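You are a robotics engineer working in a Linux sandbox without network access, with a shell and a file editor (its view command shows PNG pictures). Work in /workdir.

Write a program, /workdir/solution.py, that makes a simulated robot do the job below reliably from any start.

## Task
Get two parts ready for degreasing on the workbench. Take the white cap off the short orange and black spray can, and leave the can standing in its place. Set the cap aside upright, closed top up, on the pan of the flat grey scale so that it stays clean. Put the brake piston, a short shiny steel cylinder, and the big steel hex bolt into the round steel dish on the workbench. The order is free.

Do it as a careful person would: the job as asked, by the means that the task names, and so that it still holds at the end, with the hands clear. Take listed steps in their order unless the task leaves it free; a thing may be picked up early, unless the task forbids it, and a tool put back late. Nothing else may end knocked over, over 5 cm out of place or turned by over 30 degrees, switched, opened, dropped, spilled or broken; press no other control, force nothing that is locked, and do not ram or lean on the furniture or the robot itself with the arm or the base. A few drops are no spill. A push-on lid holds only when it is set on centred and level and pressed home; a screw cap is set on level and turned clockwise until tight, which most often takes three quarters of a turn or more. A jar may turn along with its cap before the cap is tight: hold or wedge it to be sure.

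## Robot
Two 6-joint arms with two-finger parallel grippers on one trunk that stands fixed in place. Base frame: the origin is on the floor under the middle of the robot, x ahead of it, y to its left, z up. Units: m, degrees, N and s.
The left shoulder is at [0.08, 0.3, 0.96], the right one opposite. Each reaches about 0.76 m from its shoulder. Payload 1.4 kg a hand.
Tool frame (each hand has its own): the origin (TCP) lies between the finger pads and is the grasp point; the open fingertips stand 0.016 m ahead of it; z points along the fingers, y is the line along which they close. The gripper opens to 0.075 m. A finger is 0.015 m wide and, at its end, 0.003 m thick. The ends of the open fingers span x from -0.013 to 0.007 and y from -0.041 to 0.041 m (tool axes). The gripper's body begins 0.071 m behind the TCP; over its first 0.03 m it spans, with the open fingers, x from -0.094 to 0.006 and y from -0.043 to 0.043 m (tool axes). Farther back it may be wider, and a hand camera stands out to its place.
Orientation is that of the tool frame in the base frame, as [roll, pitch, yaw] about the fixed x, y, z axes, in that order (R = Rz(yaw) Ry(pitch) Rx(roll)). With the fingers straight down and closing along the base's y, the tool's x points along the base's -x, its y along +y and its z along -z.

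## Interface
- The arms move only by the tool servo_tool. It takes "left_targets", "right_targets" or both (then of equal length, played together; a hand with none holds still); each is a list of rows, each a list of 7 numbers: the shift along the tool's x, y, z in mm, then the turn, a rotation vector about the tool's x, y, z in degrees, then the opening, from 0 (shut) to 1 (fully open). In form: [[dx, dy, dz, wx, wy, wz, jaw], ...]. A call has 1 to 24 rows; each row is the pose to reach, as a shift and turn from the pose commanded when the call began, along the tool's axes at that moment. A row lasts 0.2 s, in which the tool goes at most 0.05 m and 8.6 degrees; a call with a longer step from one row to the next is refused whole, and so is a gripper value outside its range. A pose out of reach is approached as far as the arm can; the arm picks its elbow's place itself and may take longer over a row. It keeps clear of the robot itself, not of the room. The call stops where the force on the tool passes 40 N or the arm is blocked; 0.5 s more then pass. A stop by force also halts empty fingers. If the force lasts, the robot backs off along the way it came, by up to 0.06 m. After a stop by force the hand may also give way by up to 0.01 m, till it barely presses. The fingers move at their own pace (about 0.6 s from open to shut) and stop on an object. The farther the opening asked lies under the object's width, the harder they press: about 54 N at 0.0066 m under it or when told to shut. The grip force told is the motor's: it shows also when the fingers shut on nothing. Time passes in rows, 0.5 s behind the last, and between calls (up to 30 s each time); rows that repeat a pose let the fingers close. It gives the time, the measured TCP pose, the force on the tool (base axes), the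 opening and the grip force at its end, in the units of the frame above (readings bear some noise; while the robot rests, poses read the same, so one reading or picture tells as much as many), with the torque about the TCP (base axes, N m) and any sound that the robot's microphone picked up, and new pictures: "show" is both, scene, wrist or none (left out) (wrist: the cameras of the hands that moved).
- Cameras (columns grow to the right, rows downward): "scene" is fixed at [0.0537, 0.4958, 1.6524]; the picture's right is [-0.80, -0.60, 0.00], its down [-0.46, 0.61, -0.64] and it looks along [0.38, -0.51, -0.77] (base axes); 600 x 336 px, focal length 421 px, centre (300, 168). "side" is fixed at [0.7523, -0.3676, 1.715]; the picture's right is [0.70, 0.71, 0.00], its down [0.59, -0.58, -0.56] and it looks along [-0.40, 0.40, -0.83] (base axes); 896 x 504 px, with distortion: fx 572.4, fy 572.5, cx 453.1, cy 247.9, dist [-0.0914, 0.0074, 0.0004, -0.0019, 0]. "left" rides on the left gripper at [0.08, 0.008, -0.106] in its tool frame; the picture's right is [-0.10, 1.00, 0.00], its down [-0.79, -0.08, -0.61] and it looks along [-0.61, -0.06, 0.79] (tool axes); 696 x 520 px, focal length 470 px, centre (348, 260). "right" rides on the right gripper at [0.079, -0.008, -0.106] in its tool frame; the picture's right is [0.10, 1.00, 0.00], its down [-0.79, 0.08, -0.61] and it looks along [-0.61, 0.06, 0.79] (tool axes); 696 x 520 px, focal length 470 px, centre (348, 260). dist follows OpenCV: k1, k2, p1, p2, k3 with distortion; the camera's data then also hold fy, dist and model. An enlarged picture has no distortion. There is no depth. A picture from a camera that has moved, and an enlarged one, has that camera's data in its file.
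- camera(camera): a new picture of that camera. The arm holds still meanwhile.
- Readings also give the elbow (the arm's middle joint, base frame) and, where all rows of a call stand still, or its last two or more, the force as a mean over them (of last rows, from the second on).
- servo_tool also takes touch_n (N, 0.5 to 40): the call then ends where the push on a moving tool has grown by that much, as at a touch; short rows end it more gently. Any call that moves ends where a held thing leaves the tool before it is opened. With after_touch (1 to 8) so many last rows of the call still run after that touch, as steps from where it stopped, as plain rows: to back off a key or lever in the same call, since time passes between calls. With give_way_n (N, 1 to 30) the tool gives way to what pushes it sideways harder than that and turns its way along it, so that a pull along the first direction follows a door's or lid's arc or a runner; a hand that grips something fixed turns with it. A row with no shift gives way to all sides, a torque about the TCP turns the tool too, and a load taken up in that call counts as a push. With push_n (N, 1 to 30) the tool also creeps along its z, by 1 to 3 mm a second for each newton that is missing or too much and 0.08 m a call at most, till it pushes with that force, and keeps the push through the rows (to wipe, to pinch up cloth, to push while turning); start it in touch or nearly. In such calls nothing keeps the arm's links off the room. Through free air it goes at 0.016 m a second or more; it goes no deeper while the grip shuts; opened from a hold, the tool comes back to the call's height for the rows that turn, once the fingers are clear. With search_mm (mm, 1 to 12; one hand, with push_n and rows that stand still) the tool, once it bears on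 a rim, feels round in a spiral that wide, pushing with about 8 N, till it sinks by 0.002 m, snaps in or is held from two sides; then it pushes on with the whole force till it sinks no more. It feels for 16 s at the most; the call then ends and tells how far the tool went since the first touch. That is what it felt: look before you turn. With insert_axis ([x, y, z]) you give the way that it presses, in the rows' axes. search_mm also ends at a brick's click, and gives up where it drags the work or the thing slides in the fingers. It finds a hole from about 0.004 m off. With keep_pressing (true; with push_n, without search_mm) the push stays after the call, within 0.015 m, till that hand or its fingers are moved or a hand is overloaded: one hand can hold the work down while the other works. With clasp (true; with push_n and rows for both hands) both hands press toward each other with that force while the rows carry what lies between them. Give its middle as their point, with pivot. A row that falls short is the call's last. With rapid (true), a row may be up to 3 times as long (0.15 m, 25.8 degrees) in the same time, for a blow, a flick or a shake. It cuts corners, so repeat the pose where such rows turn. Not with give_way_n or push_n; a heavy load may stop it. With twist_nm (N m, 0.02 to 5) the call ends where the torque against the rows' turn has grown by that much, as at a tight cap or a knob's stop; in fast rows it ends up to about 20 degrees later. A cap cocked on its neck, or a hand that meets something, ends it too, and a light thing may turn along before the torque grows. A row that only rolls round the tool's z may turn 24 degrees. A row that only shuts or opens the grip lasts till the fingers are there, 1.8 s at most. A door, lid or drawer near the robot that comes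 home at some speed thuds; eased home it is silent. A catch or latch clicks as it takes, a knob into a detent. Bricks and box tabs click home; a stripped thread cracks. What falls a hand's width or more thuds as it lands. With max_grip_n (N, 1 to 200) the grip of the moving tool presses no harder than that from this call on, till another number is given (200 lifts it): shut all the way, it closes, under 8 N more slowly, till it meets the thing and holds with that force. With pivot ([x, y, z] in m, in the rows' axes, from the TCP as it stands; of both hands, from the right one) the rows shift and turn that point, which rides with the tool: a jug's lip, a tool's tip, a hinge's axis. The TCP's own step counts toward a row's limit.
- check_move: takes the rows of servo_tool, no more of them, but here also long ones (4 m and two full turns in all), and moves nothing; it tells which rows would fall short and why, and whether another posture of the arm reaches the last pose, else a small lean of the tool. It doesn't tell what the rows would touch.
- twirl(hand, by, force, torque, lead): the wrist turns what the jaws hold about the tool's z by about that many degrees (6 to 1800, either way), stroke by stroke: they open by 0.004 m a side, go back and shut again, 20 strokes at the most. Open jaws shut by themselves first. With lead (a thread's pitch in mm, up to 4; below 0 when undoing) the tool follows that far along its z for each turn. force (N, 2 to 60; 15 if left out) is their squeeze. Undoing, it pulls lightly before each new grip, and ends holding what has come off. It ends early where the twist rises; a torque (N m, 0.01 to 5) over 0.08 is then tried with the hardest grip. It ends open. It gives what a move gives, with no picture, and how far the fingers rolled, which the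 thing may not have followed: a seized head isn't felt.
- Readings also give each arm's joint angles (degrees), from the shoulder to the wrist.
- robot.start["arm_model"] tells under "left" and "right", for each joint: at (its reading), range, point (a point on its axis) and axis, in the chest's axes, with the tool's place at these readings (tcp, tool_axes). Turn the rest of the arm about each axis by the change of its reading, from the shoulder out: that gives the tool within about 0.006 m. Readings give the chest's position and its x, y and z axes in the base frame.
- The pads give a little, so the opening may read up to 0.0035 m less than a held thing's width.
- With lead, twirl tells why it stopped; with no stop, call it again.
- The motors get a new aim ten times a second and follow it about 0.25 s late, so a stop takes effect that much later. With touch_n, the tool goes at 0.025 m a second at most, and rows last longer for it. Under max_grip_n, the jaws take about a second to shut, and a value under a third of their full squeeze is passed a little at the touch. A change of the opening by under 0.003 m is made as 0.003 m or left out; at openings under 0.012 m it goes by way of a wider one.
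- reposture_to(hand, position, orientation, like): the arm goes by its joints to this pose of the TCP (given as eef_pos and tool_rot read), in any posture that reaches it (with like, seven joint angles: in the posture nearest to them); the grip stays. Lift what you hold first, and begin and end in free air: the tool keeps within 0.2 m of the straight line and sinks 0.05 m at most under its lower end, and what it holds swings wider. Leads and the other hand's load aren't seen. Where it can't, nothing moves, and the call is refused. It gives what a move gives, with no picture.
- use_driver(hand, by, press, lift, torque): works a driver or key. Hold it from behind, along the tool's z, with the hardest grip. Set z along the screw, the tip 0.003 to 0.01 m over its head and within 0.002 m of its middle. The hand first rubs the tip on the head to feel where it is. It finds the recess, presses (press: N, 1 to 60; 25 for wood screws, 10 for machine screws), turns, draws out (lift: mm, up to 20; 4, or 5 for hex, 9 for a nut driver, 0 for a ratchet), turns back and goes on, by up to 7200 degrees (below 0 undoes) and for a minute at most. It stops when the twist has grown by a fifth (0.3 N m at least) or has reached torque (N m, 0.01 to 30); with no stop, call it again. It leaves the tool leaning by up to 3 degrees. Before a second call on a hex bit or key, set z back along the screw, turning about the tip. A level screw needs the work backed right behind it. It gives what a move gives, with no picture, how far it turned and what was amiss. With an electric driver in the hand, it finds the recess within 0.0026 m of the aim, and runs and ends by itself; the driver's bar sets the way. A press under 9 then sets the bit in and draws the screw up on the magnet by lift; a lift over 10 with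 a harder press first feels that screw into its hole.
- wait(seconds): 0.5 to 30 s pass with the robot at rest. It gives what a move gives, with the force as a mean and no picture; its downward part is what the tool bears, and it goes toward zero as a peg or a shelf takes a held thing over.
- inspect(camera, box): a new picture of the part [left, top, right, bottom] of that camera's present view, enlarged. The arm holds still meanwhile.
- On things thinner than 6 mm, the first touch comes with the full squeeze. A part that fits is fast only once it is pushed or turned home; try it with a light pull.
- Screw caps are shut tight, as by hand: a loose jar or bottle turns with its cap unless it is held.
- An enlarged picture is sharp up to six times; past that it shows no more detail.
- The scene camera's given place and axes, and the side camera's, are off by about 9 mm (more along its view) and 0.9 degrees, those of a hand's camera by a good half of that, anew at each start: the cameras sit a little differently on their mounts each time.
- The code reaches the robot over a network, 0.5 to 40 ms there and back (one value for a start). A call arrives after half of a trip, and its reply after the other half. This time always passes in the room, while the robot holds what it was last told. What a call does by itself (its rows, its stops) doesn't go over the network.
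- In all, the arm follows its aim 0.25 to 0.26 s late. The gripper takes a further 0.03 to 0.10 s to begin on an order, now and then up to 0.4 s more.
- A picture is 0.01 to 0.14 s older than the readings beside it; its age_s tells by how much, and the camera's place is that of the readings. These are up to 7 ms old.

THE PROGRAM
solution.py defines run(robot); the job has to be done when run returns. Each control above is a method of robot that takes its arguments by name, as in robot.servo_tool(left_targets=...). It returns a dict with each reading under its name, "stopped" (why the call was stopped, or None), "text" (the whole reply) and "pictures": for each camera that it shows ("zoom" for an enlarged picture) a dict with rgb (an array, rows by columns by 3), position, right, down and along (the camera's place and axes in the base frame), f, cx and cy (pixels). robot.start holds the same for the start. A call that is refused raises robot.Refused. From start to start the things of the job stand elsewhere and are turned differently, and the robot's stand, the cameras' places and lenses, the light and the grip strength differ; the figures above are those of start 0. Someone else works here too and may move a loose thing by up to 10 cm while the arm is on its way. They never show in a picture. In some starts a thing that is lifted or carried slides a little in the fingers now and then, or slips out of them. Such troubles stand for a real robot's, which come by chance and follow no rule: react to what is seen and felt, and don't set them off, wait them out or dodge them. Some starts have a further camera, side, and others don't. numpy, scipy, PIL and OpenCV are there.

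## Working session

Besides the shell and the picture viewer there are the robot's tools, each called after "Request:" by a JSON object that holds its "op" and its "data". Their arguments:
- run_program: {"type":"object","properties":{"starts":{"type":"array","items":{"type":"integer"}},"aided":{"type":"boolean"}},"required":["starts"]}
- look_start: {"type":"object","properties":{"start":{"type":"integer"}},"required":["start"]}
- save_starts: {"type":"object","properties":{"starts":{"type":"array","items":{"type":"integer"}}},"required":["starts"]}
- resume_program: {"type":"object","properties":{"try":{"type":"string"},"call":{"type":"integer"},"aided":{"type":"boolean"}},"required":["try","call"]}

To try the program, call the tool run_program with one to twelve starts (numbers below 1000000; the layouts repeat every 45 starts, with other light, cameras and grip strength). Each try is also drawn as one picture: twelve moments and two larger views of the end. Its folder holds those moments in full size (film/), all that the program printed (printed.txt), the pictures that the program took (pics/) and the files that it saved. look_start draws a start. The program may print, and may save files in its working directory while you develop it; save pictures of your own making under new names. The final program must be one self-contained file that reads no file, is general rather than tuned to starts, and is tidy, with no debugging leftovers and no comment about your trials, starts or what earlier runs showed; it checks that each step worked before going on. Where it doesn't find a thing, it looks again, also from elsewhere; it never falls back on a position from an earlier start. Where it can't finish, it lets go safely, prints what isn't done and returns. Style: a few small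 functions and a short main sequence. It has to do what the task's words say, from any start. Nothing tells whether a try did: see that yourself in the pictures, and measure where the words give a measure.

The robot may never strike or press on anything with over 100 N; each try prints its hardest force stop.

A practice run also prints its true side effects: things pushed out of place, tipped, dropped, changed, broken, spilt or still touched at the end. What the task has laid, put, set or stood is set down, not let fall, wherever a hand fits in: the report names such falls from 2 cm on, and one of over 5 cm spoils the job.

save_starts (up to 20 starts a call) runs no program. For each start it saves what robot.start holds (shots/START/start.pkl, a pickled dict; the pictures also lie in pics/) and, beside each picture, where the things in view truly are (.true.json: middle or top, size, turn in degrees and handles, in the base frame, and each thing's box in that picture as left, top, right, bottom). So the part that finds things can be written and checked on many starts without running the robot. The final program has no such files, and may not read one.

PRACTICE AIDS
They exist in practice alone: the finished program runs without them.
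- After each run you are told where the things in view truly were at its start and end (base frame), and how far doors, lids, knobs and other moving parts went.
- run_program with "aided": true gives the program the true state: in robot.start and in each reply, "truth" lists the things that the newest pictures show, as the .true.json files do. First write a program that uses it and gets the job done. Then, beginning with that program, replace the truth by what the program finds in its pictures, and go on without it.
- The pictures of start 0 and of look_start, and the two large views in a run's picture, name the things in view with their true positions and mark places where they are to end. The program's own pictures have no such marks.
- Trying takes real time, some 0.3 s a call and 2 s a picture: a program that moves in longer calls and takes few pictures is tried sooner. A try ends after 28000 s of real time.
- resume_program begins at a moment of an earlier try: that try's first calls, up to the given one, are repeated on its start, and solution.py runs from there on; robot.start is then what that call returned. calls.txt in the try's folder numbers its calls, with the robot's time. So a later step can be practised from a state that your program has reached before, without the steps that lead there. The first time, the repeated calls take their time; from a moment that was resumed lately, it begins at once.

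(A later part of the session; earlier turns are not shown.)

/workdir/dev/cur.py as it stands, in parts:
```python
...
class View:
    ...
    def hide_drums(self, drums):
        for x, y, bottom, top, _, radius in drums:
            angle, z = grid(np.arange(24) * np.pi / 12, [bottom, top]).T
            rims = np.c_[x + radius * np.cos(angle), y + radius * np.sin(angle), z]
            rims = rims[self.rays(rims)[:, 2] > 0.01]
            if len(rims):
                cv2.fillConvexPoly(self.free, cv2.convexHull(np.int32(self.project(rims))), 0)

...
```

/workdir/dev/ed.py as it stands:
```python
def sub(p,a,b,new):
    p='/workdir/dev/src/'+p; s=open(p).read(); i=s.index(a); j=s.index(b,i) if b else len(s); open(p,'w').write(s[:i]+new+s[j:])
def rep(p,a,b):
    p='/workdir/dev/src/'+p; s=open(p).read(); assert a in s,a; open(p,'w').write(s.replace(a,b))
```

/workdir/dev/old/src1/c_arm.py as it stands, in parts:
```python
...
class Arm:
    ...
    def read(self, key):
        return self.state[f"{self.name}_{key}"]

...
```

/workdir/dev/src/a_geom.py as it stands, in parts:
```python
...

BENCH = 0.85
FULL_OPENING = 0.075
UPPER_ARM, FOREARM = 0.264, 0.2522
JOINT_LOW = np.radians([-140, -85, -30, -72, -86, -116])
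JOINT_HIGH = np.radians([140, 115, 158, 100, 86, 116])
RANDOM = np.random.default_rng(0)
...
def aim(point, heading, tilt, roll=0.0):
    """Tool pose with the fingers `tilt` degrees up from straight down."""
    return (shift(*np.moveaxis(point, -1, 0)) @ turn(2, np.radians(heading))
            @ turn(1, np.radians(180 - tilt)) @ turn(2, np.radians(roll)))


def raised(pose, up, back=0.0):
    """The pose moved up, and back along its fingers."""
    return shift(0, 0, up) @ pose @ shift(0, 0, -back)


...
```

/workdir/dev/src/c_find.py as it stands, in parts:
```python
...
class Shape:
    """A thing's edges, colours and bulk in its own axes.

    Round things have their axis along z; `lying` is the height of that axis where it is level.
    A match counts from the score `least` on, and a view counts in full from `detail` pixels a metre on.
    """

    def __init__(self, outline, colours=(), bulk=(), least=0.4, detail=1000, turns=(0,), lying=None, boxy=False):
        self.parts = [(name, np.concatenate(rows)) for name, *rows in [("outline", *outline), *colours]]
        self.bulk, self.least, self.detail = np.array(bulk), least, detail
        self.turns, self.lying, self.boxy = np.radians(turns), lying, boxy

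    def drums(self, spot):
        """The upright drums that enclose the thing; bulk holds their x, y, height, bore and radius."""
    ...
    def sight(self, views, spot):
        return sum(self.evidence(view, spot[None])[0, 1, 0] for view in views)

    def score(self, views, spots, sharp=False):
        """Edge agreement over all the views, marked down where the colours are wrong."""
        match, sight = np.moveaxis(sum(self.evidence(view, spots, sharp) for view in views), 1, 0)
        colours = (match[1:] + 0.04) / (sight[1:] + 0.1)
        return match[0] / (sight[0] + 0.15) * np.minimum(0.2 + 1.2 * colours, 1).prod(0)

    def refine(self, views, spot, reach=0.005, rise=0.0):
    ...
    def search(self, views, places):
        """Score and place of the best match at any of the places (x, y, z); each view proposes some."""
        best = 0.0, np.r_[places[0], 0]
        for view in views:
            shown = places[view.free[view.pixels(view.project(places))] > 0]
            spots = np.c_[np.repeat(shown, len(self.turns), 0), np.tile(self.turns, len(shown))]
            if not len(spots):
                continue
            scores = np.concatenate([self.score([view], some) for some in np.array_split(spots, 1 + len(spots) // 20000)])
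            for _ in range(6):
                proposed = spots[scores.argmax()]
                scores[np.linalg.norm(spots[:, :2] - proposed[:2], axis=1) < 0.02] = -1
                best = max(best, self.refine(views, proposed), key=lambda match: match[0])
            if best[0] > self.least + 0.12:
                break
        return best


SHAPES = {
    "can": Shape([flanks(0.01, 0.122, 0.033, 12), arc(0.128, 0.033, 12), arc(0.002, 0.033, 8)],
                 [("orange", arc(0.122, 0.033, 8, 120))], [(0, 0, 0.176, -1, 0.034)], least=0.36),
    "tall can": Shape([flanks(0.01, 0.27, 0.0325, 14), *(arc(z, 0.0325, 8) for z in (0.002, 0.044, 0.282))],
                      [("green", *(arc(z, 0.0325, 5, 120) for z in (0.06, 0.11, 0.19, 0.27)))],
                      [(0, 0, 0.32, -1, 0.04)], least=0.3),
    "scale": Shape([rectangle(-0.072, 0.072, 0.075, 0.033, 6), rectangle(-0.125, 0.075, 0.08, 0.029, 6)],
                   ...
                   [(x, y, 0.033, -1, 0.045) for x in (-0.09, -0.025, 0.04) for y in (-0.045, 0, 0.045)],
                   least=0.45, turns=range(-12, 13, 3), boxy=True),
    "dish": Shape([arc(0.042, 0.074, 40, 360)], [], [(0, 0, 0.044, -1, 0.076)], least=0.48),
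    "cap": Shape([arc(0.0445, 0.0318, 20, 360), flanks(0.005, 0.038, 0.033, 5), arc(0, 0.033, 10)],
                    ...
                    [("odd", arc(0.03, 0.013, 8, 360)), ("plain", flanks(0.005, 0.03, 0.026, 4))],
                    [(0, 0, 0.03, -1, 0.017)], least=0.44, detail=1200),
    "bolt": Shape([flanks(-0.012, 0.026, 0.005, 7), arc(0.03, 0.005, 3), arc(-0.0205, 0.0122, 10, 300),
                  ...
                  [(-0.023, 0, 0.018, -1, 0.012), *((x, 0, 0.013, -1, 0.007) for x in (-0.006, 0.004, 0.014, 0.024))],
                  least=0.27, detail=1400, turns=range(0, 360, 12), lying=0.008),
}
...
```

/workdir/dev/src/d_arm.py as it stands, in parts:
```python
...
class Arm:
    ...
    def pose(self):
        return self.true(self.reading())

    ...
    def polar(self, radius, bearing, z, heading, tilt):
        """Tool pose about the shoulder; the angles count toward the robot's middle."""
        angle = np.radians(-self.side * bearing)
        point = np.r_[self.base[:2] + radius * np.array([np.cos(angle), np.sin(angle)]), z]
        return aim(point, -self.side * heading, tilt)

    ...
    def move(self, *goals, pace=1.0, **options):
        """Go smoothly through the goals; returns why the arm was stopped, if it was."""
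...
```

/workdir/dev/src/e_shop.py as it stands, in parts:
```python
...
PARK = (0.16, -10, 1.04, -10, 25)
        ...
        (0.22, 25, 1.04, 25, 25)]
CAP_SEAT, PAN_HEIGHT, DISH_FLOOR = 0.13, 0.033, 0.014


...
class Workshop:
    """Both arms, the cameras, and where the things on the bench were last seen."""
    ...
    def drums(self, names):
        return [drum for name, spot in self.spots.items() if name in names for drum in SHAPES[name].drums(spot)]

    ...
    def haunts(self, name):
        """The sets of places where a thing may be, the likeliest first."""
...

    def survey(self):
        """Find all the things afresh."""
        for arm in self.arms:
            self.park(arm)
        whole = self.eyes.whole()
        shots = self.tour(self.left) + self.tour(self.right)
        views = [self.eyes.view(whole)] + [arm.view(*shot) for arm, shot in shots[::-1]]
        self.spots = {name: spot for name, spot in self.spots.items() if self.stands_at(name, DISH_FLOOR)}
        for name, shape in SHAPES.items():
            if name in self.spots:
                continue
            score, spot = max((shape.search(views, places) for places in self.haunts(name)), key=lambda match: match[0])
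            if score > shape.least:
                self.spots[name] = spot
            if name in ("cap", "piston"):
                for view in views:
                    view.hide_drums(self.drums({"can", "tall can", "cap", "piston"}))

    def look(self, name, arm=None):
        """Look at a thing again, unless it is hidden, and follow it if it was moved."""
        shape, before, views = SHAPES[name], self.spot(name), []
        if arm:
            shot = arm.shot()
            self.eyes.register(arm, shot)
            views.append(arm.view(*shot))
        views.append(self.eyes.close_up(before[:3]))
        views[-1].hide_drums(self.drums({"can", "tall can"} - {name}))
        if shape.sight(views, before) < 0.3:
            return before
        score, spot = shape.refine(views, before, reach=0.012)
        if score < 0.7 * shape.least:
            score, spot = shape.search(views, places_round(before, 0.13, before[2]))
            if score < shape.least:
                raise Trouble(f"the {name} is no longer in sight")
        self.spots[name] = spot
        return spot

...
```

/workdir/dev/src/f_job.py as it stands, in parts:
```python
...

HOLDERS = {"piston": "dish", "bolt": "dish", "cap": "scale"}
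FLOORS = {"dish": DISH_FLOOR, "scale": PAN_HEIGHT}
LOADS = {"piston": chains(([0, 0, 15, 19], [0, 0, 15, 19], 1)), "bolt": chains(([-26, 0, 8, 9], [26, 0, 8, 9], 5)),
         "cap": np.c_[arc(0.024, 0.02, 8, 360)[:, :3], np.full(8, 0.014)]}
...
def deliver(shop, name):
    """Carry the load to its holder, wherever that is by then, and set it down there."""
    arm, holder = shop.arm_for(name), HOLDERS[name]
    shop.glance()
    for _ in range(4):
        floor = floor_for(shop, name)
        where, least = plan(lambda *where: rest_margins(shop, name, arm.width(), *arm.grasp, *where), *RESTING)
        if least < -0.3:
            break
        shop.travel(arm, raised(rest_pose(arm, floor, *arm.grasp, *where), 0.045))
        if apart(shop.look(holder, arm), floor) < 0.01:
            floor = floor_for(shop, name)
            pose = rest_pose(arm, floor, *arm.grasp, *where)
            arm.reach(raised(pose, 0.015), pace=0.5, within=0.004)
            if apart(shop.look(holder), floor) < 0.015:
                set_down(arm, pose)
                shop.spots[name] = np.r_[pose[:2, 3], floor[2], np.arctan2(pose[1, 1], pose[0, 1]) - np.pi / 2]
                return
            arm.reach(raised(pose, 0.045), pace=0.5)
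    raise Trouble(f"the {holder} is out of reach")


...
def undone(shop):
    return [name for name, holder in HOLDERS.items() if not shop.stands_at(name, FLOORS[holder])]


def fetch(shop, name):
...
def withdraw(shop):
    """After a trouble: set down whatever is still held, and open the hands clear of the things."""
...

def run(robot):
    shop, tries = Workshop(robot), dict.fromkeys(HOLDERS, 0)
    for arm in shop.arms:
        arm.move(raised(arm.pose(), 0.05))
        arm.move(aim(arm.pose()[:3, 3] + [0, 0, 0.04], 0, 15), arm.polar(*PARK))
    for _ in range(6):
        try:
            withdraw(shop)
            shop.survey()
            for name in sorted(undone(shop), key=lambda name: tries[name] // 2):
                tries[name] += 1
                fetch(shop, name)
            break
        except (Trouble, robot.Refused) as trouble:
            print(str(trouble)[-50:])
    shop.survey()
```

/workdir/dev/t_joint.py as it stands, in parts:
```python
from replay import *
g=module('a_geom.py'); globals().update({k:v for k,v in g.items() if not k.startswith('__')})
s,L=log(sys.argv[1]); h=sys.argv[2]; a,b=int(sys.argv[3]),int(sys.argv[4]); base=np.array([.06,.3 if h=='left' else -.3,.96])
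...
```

```bash
cd /workdir/dev; cp -r src old/src4; cat > e1.py <<'EOF'
from ed import *
rep('c_find.py','''    A match counts from the score `least` on, and a view counts in full from `detail` pixels a metre on.
''','''    A match is beyond doubt from the score `good` on, and a view counts in full from `detail` pixels a metre on.
''')
rep('c_find.py','least=0.4, detail','good=0.58, detail')
rep('c_find.py','self.bulk, self.least, self.detail = np.array(bulk), least, detail','self.bulk, self.good, self.fair, self.detail = np.array(bulk), good, 0.75 * good, detail')
rep('c_find.py','''        """Edge agreement over all the views, marked down where the colours are wrong."""''','''        """Edge agreement over all the views, marked down for wrong colours, except in the mirroring dish."""''')
rep('c_find.py','''        colours = (match[1:] + 0.04) / (sight[1:] + 0.1)
        return match[0] / (sight[0] + 0.15) * np.minimum(0.2 + 1.2 * colours, 1).prod(0)
''','''        colours = np.minimum(0.2 + 1.2 * (match[1:] + 0.04) / (sight[1:] + 0.1), 1).prod(0)
        in_dish = spots[:, 2] == BENCH + DISH_FLOOR
        return match[0] / (sight[0] + 0.15) * np.where(in_dish, self.good / 0.4, colours)
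''')
rep('c_find.py','if best[0] > self.least + 0.12:','if best[0] > self.good:')
rep('c_find.py','least=0.36)','good=0.5)')
rep('c_find.py','least=0.3)','good=0.42)')
rep('c_find.py','least=0.45, turns','turns')
rep('c_find.py','least=0.48)','good=0.62)')
rep('c_find.py','least=0.44, detail','detail')
rep('c_find.py','least=0.27, detail','good=0.38, detail')
rep('a_geom.py','''BENCH = 0.85
''','''BENCH = 0.85
CAP_SEAT, PAN_HEIGHT, DISH_FLOOR = 0.13, 0.033, 0.014
HOLDERS = {"piston": "dish", "bolt": "dish", "cap": "scale"}
FLOORS = {"dish": DISH_FLOOR, "scale": PAN_HEIGHT}
''')
rep('e_shop.py','CAP_SEAT, PAN_HEIGHT, DISH_FLOOR = 0.13, 0.033, 0.014\n','')
rep('f_job.py','''HOLDERS = {"piston": "dish", "bolt": "dish", "cap": "scale"}
FLOORS = {"dish": DISH_FLOOR, "scale": PAN_HEIGHT}
''','')
sub('e_shop.py','''        self.spots = {name: spot for name, spot in self.spots.items() if self.stands_at''','    def look(','''        before, self.spots = self.spots, {}
        for name in SHAPES:
            self.find(name, views, before[name][2] if name in before else None)
            if name in ("cap", "piston"):
                for view in views:
                    view.hide_drums(self.drums({"can", "tall can", "cap", "piston"}))

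''')
rep('e_shop.py','''    def survey(self):''','''    def find(self, name, views, height):
        """Search the thing's haunts; at the height where it was left, a fair match settles the matter."""
        shape = SHAPES[name]
        best = shape.fair if name in HOLDERS else shape.good / 2
        for places in self.haunts(name):
            score, spot = shape.search(views, places)
            if score > best:
                best, self.spots[name] = score, spot
                if score > shape.good or spot[2] == height:
                    break

    def survey(self):''')
rep('e_shop.py','if score < 0.7 * shape.least:','if score < 0.7 * shape.fair:')
rep('e_shop.py','if score < shape.least:','if score < shape.fair:')
rep('f_job.py','''np.r_[pose[:2, 3], floor[2], np.arctan2(pose[1, 1], pose[0, 1]) - np.pi / 2]''','''np.r_[pose[:2, 3], floor[2], 0]''')
sub('f_job.py','def run(robot):',None,'''def run(robot):
    shop, tries = Workshop(robot), dict.fromkeys(HOLDERS, 0)
    for arm in shop.arms:
        arm.move(raised(arm.pose(), 0.05))
        arm.move(aim(arm.pose()[:3, 3] + [0, 0, 0.04], 0, 15), arm.polar(*PARK))
    for rounds_left in range(8, -1, -1):
        try:
            withdraw(shop)
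            shop.survey()
            if not undone(shop) or not rounds_left:
                break
            for name in sorted(undone(shop), key=lambda name: tries[name] // 2):
                tries[name] += 1
                fetch(shop, name)
        except (Trouble, robot.Refused) as trouble:
            print(f"Starting over: {trouble}"[:80])
    for name in undone(shop):
        print(f"Not done: the {name} has not been put {'on' if name == 'cap' else 'into'} the {HOLDERS[name]}.")
''')
EOF
python e1.py; grep -n "least" src/[a-e]*.py; ./mk.sh z_dev.py; cat t_dish.py | head -30
```

```text
src/a_geom.py:12:from scipy.optimize import least_squares
src/a_geom.py:121:    """The values within the ranges that cost least, bred from random ones; cost takes an array for each."""
src/a_geom.py:135:    """Values that make all the margins good (1 is ample, 0 is none), and the least margin."""
src/d_arm.py:214:        fit = least_squares(misfit, now, max_nfev=8)
from t_plan import *
import glob
def views(rec):
    out=[]
    for jpg,lens,pose,free in rec:
        v=View({'rgb':cv2.imdecode(jpg,1),'f':lens[0,0],'cx':lens[0,2]+.5,'cy':lens[1,2]+.5},pose); v.free=cv2.imdecode(free,0); out.append(v)
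    return out
def bare(shape,**k):
    import copy; s=copy.copy(shape); s.parts=s.parts[:1]; return s
if __name__=='__main__':
  ims=[]
  for f in sorted(glob.glob(sys.argv[1]+'/views.pkl')):
    V=pickle.load(open(f,'rb')); first,last=views(V[0][3]),views(V[-1][3]); spots,T=V[-1][1:3]; row=f.split('/')[-2]; spots['dish']=SHAPES['dish'].search(last,places_round(T['dish'][0],.03))[1]
    for n in('piston','bolt'):
        if n not in spots or spots[n][2]<BENCH+.01: continue
        off=spots['dish'][:2]-T['dish'][0][:2]; sp=spots[n]; row+=f' | {n} err {(sp[:2]-off-T[n][0][:2])*1000//1}'+(f' {(np.degrees(sp[3])-T[n][2]+90)%180-90:.0f}' if n=='bolt' else '')
        for sh in (SHAPES[n],bare(SHAPES[n])):
            r=[[max(sh.refine(vs,sp+[0,0,0,a],reach=.012)[0] for a in ((0,np.pi) if n=='bolt' else (0,))) for vs in (vv,)] for vv in (last,first)]
            row+=' %.2f/%.2f'%(r[0][0],r[1][0])
    print(row,flush=True)
    c=last[0].project(spots['dish'][:3]).astype(int); ims.append(cv2.resize(last[0].rgb[max(c[1]-110,0):c[1]+90,max(c[0]-110,0):c[0]+110],(220,200)))
  sheet(ims,7,'a.png')
```

Request:
{"op": "run_program", "data": {"starts": [20,17,23,12], "aided": true}}

```text
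start 20: the program ran to its end; ended at 249 s after 192 calls; force stops 0; side effects: none; picture: runs/029_start20/film.png
truly, at the start (base frame, m): small capped brake cleaner can middle [0.531, 0.102, 0.931], turned -53.0 degrees; lid middle [0.531, 0.102, 1.003], turned -53.0 degrees; scale pan top [0.52, 0.3, 0.883], turned -90.0 degrees; brake piston middle [0.428, -0.115, 0.865], turned 38.0 degrees; steel parts dish middle [0.596, -0.086, 0.871], turned 87.0 degrees; M10 hex bolt middle [0.659, 0.04, 0.858], turned 138.0 degrees; scale tare key middle [0.42, 0.247, 0.879], slid to -0.0 (shut 0.0, open 0.002); parts scale middle [0.495, 0.3, 0.866], turned -90.0 degrees; sponge middle [0.68, -0.255, 0.866]; brake disc middle [0.72, -0.42, 0.852], turned -90.0 degrees; middle workbench drawer middle [0.675, -0.1, 0.724], slid to 0.0 (shut 0.0, open 0.685); brake cleaner can middle [0.67, 0.315, 0.996], turned -90.0 degrees; copper paste tin middle [0.675, 0.21, 0.863], turned -90.0 degrees; wire brush middle [0.775, -0.16, 0.87], turned -90.0 degrees; left workbench drawer middle [0.675, 0.339, 0.724], slid to 0.0 (shut 0.0, open 0.685); measuring jug middle [0.68, -0.62, 0.922], turned -90.0 degrees
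truly, at the end (base frame, m): small capped brake cleaner can middle [0.525, 0.103, 0.931], turned -53.0 degrees; lid middle [0.521, 0.304, 0.906], turned -23.0 degrees; scale pan top [0.52, 0.3, 0.883], turned -90.0 degrees; brake piston middle [0.57, -0.098, 0.879], turned 24.0 degrees; steel parts dish middle [0.596, -0.086, 0.871], turned 87.0 degrees; M10 hex bolt middle [0.625, -0.069, 0.872], turned 159.0 degrees; scale tare key middle [0.42, 0.247, 0.879], slid to -0.0 (shut 0.0, open 0.002); parts scale middle [0.495, 0.3, 0.866], turned -90.0 degrees
truly, parts that move: scale tare key slides from 0 (shut) to 2 (open) mm: -0 at the start, -0 to -0 on the way, -0 at the end; middle workbench drawer slides from 0 (shut) to 685 (open) mm: 0 at the start, 0 to 0 on the way, 0 at the end; left workbench drawer slides from 0 (shut) to 685 (open) mm: 0 at the start, 0 to 0 on the way, 0 at the end; bench can spray button slides from 0 (shut) to 3 (open) mm: -0 at the start, -0 to -0 on the way, -0 at the end; bronze bush slides from 0 (shut) to 26 (open) mm: 0 at the start, 0 to 0 on the way, 0 at the end

start 17: the program ran to its end; ended at 298 s after 217 calls; force stops 0; side effects: none; picture: runs/029_start17/film.png
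truly, at the start (base frame, m): small capped brake cleaner can middle [0.693, 0.114, 0.931], turned -78.0 degrees; lid middle [0.693, 0.114, 1.003], turned -78.0 degrees; scale pan top [0.62, 0.3, 0.883], turned -90.0 degrees; brake piston middle [0.555, 0.123, 0.865], turned -112.0 degrees; steel parts dish middle [0.528, -0.219, 0.871], turned 175.0 degrees; M10 hex bolt middle [0.721, -0.027, 0.858], turned -35.0 degrees; scale tare key middle [0.52, 0.247, 0.879], slid to -0.0 (shut 0.0, open 0.002); parts scale middle [0.595, 0.3, 0.866], turned -90.0 degrees; brake cleaner can middle [0.77, 0.315, 0.996], turned -90.0 degrees; copper paste tin middle [0.775, 0.21, 0.863], turned -90.0 degrees; sponge middle [0.78, -0.255, 0.866]; left workbench drawer middle [0.775, 0.339, 0.724], slid to 0.0 (shut 0.0, open 0.685); brake disc middle [0.82, -0.42, 0.852], turned -90.0 degrees
truly, at the end (base frame, m): small capped brake cleaner can middle [0.681, 0.105, 0.931], turned -81.0 degrees; lid middle [0.617, 0.295, 0.906], turned -64.0 degrees; scale pan top [0.62, 0.3, 0.883], turned -90.0 degrees; brake piston middle [0.551, -0.231, 0.879], turned -171.0 degrees; steel parts dish middle [0.528, -0.219, 0.871], turned 175.0 degrees; M10 hex bolt middle [0.514, -0.212, 0.872], turned 33.0 degrees; scale tare key middle [0.52, 0.247, 0.879], slid to -0.0 (shut 0.0, open 0.002); parts scale middle [0.595, 0.3, 0.866], turned -90.0 degrees
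truly, parts that move: scale tare key slides from 0 (shut) to 2 (open) mm: -0 at the start, -0 to -0 on the way, -0 at the end; left workbench drawer slides from 0 (shut) to 685 (open) mm: 0 at the start, 0 to 0 on the way, 0 at the end; bench can spray button slides from 0 (shut) to 3 (open) mm: -0 at the start, -0 to -0 on the way, -0 at the end; middle workbench drawer slides from 0 (shut) to 685 (open) mm: 0 at the start, 0 to 0 on the way, 0 at the end; right workbench drawer slides from 0 (shut) to 685 (open) mm: 0 at the start, 0 to 0 on the way, 0 at the end

start 23: the program ran to its end; ended at 253 s after 202 calls; force stops 0; side effects: none; picture: runs/029_start23/film.png
truly, at the start (base frame, m): small capped brake cleaner can middle [0.559, 0.097, 0.931], turned 122.0 degrees; lid middle [0.559, 0.097, 1.003], turned 122.0 degrees; scale pan top [0.67, 0.25, 0.883], turned -90.0 degrees; brake piston middle [0.532, -0.137, 0.865], turned -114.0 degrees; steel parts dish middle [0.705, -0.218, 0.871], turned -3.0 degrees; M10 hex bolt middle [0.689, -0.082, 0.858], turned 107.0 degrees; scale tare key middle [0.57, 0.197, 0.879], slid to -0.0 (shut 0.0, open 0.002); parts scale middle [0.645, 0.25, 0.866], turned -90.0 degrees; sponge middle [0.83, -0.305, 0.866]; brake cleaner can middle [0.82, 0.265, 0.996], turned -90.0 degrees; copper paste tin middle [0.825, 0.16, 0.863], turned -90.0 degrees
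truly, at the end (base frame, m): small capped brake cleaner can middle [0.556, 0.101, 0.931], turned 124.0 degrees; lid middle [0.66, 0.255, 0.906], turned 150.0 degrees; scale pan top [0.67, 0.25, 0.883], turned -90.0 degrees; brake piston middle [0.674, -0.227, 0.879], turned -125.0 degrees; steel parts dish middle [0.705, -0.218, 0.871], turned -3.0 degrees; M10 hex bolt middle [0.734, -0.2, 0.873], turned 165.0 degrees; scale tare key middle [0.57, 0.197, 0.879], slid to -0.0 (shut 0.0, open 0.002)
truly, parts that move: scale tare key slides from 0 (shut) to 2 (open) mm: -0 at the start, -0 to -0 on the way, -0 at the end; middle workbench drawer slides from 0 (shut) to 685 (open) mm: 0 at the start, 0 to 0 on the way, 0 at the end; bench can spray button slides from 0 (shut) to 3 (open) mm: -0 at the start, -0 to -0 on the way, -0 at the end; left workbench drawer slides from 0 (shut) to 685 (open) mm: 0 at the start, 0 to 0 on the way, 0 at the end; bronze bush slides from 0 (shut) to 26 (open) mm: 0 at the start, 0 to 0 on the way, 0 at the end

start 12: the program ran to its end; ended at 244 s after 189 calls; force stops 0; side effects: none; picture: runs/029_start12/film.png
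truly, at the start (base frame, m): small capped brake cleaner can middle [0.538, -0.069, 0.931], turned -6.0 degrees; lid middle [0.538, -0.069, 1.003], turned -6.0 degrees; scale pan top [0.47, 0.25, 0.883], turned -90.0 degrees; brake piston middle [0.356, -0.107, 0.865], turned 59.0 degrees; steel parts dish middle [0.456, -0.247, 0.871], turned -27.0 degrees; M10 hex bolt middle [0.653, -0.146, 0.858], turned -24.0 degrees; scale tare key middle [0.37, 0.197, 0.879], slid to -0.0 (shut 0.0, open 0.002); parts scale middle [0.445, 0.25, 0.866], turned -90.0 degrees; sponge middle [0.63, -0.305, 0.866]; brake cleaner can middle [0.62, 0.265, 0.996], turned -90.0 degrees; copper paste tin middle [0.625, 0.16, 0.863], turned -90.0 degrees; left workbench drawer middle [0.625, 0.289, 0.724], slid to 0.0 (shut 0.0, open 0.685); middle workbench drawer middle [0.625, -0.15, 0.724], slid to 0.0 (shut 0.0, open 0.685); brake disc middle [0.67, -0.47, 0.852], turned -90.0 degrees; bench can spray button middle [0.62, 0.265, 1.153], slid to -0.0 (shut 0.0, open 0.003); wire brush middle [0.725, -0.21, 0.87], turned -90.0 degrees
truly, at the end (base frame, m): small capped brake cleaner can middle [0.534, -0.069, 0.931], turned -9.0 degrees; lid middle [0.471, 0.254, 0.906], turned 30.0 degrees; scale pan top [0.47, 0.25, 0.883], turned -90.0 degrees; brake piston middle [0.423, -0.255, 0.879], turned 27.0 degrees; steel parts dish middle [0.456, -0.247, 0.871], turned -27.0 degrees; M10 hex bolt middle [0.475, -0.258, 0.872], turned 79.0 degrees; scale tare key middle [0.37, 0.197, 0.879], slid to -0.0 (shut 0.0, open 0.002); parts scale middle [0.445, 0.25, 0.866], turned -90.0 degrees; brake cleaner can middle [0.62, 0.265, 0.996], turned -90.0 degrees; bench can spray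 button middle [0.62, 0.265, 1.153], slid to -0.0 (shut 0.0, open 0.003)
truly, parts that move: scale tare key slides from 0 (shut) to 2 (open) mm: -0 at the start, -0 to -0 on the way, -0 at the end; left workbench drawer slides from 0 (shut) to 685 (open) mm: 0 at the start, 0 to 0 on the way, 0 at the end; middle workbench drawer slides from 0 (shut) to 685 (open) mm: 0 at the start, 0 to 0 on the way, 0 at the end; bench can spray button slides from 0 (shut) to 3 (open) mm: -0 at the start, -0 to -0 on the way, -0 at the end; bath timer dial turns from 0 (shut) to 90 (open) degrees: 0 at the start, 0 to 0 on the way, 0 at the end
```

```bash
cd /workdir/dev; cat > sm.py <<'EOF'
import sys,glob,re,numpy as np
for d in sorted(glob.glob('/workdir/runs/'+sys.argv[1]+'*')):
    try: L=open(d+'/notes.txt').read().split('\n')
    except Exception: print(d,'no notes'); continue
    out=[]
    for i,l in enumerate(L):
        if l.startswith('>> survey'): out.append('\n  S')
        m=re.match(r'search \((.*?) (\d+) \(([-\d.]+) \[([^\]]*)\]',l)
        if m:
            z=float(m[4].split(',')[2]); out.append(('' if int(m[2])>3 else 'LOOK:')+m[1][:2]+{.85:'',.864:'D',.883:'P',.98:'C'}.get(round(z,3),'?')+('%.2f'%float(m[3]))[1:])
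        m=re.match(r'plan \((\w+) \[(.*?)\] \[(.*?)\]',l)
        if m: out.append('<%s %.2f>'%(m[1].replace('plan_',''),min(eval(m[3]))))
        if l.startswith('>> fetch'): out.append('\n  '+l.split()[-1].upper())
        if l.startswith('!!'): out.append('L%d %s'%(i+1,l[11:90]))
        if l.startswith(('>> drag','>> put_away')): out.append(l[3:].split()[0].upper())
        if 'stopped in' in l or 'Traceback' in l: out.append('L%d STOP'%(i+1))
        if l.startswith('cpu'): out.append(l)
    print(d.split('/')[-1],' '.join(out))
EOF
python sm.py 029
```

```text
029_start12 
  S ca.75 ta.68 sc.61 di.77 caC.63 piD.30 pi.69 boD.22 bo.54 
  PISTON <pick 0.95> <deliver 1.03> 
  BOLT <pick 0.59> <deliver 1.00> 
  CAP <pull 0.43> <deliver 1.00> 
  S ca.75 ta.63 sc.55 di.76 caC.21 caP.76 piD.87 boD.46 cpu 101.0179 calls 189
029_start17 
  S ca.62 ta.47 sc.47 di.83 caC.64 piD.27 pi.79 boD.23 bo.53 
  PISTON <pick 0.55> <deliver 1.00> 
  BOLT <pick -0.86> <drag 0.36> DRAG <pick 0.49> <deliver 1.00> 
  CAP <pull 0.19> <deliver 1.00> 
  S ca.64 ta.43 sc.45 di.84 caC.22 caP.74 piD.61 boD.46 cpu 132.1499 calls 217
029_start20 
  S ca.71 ta.60 sc.71 di.69 caC.62 piD.34 pi.66 boD.24 bo.37 
  PISTON <pick 0.85> <deliver 0.97> 
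  BOLT <pick -0.06> <drag -0.09> <deliver 0.52> <deliver 0.89> 
  CAP <pull 0.54> <deliver 0.99> 
  S ca.71 ta.56 sc.64 di.71 caC.23 caP.79 piD.79 boD.41 cpu 126.0534 calls 192
029_start23 
  S ca.71 ta.61 sc.60 di.68 caC.64 piD.33 pi.64 boD.22 bo.43 
  PISTON <pick 0.76> <deliver 0.91> <deliver 0.88> 
  BOLT <pick 0.19> <deliver 0.33> 
  CAP <pull 0.82> <deliver 1.00> 
  S ca.71 ta.56 sc.59 di.65 caC.16 caP.67 piD.62 boD.39 cpu 88.0228 calls 202
```

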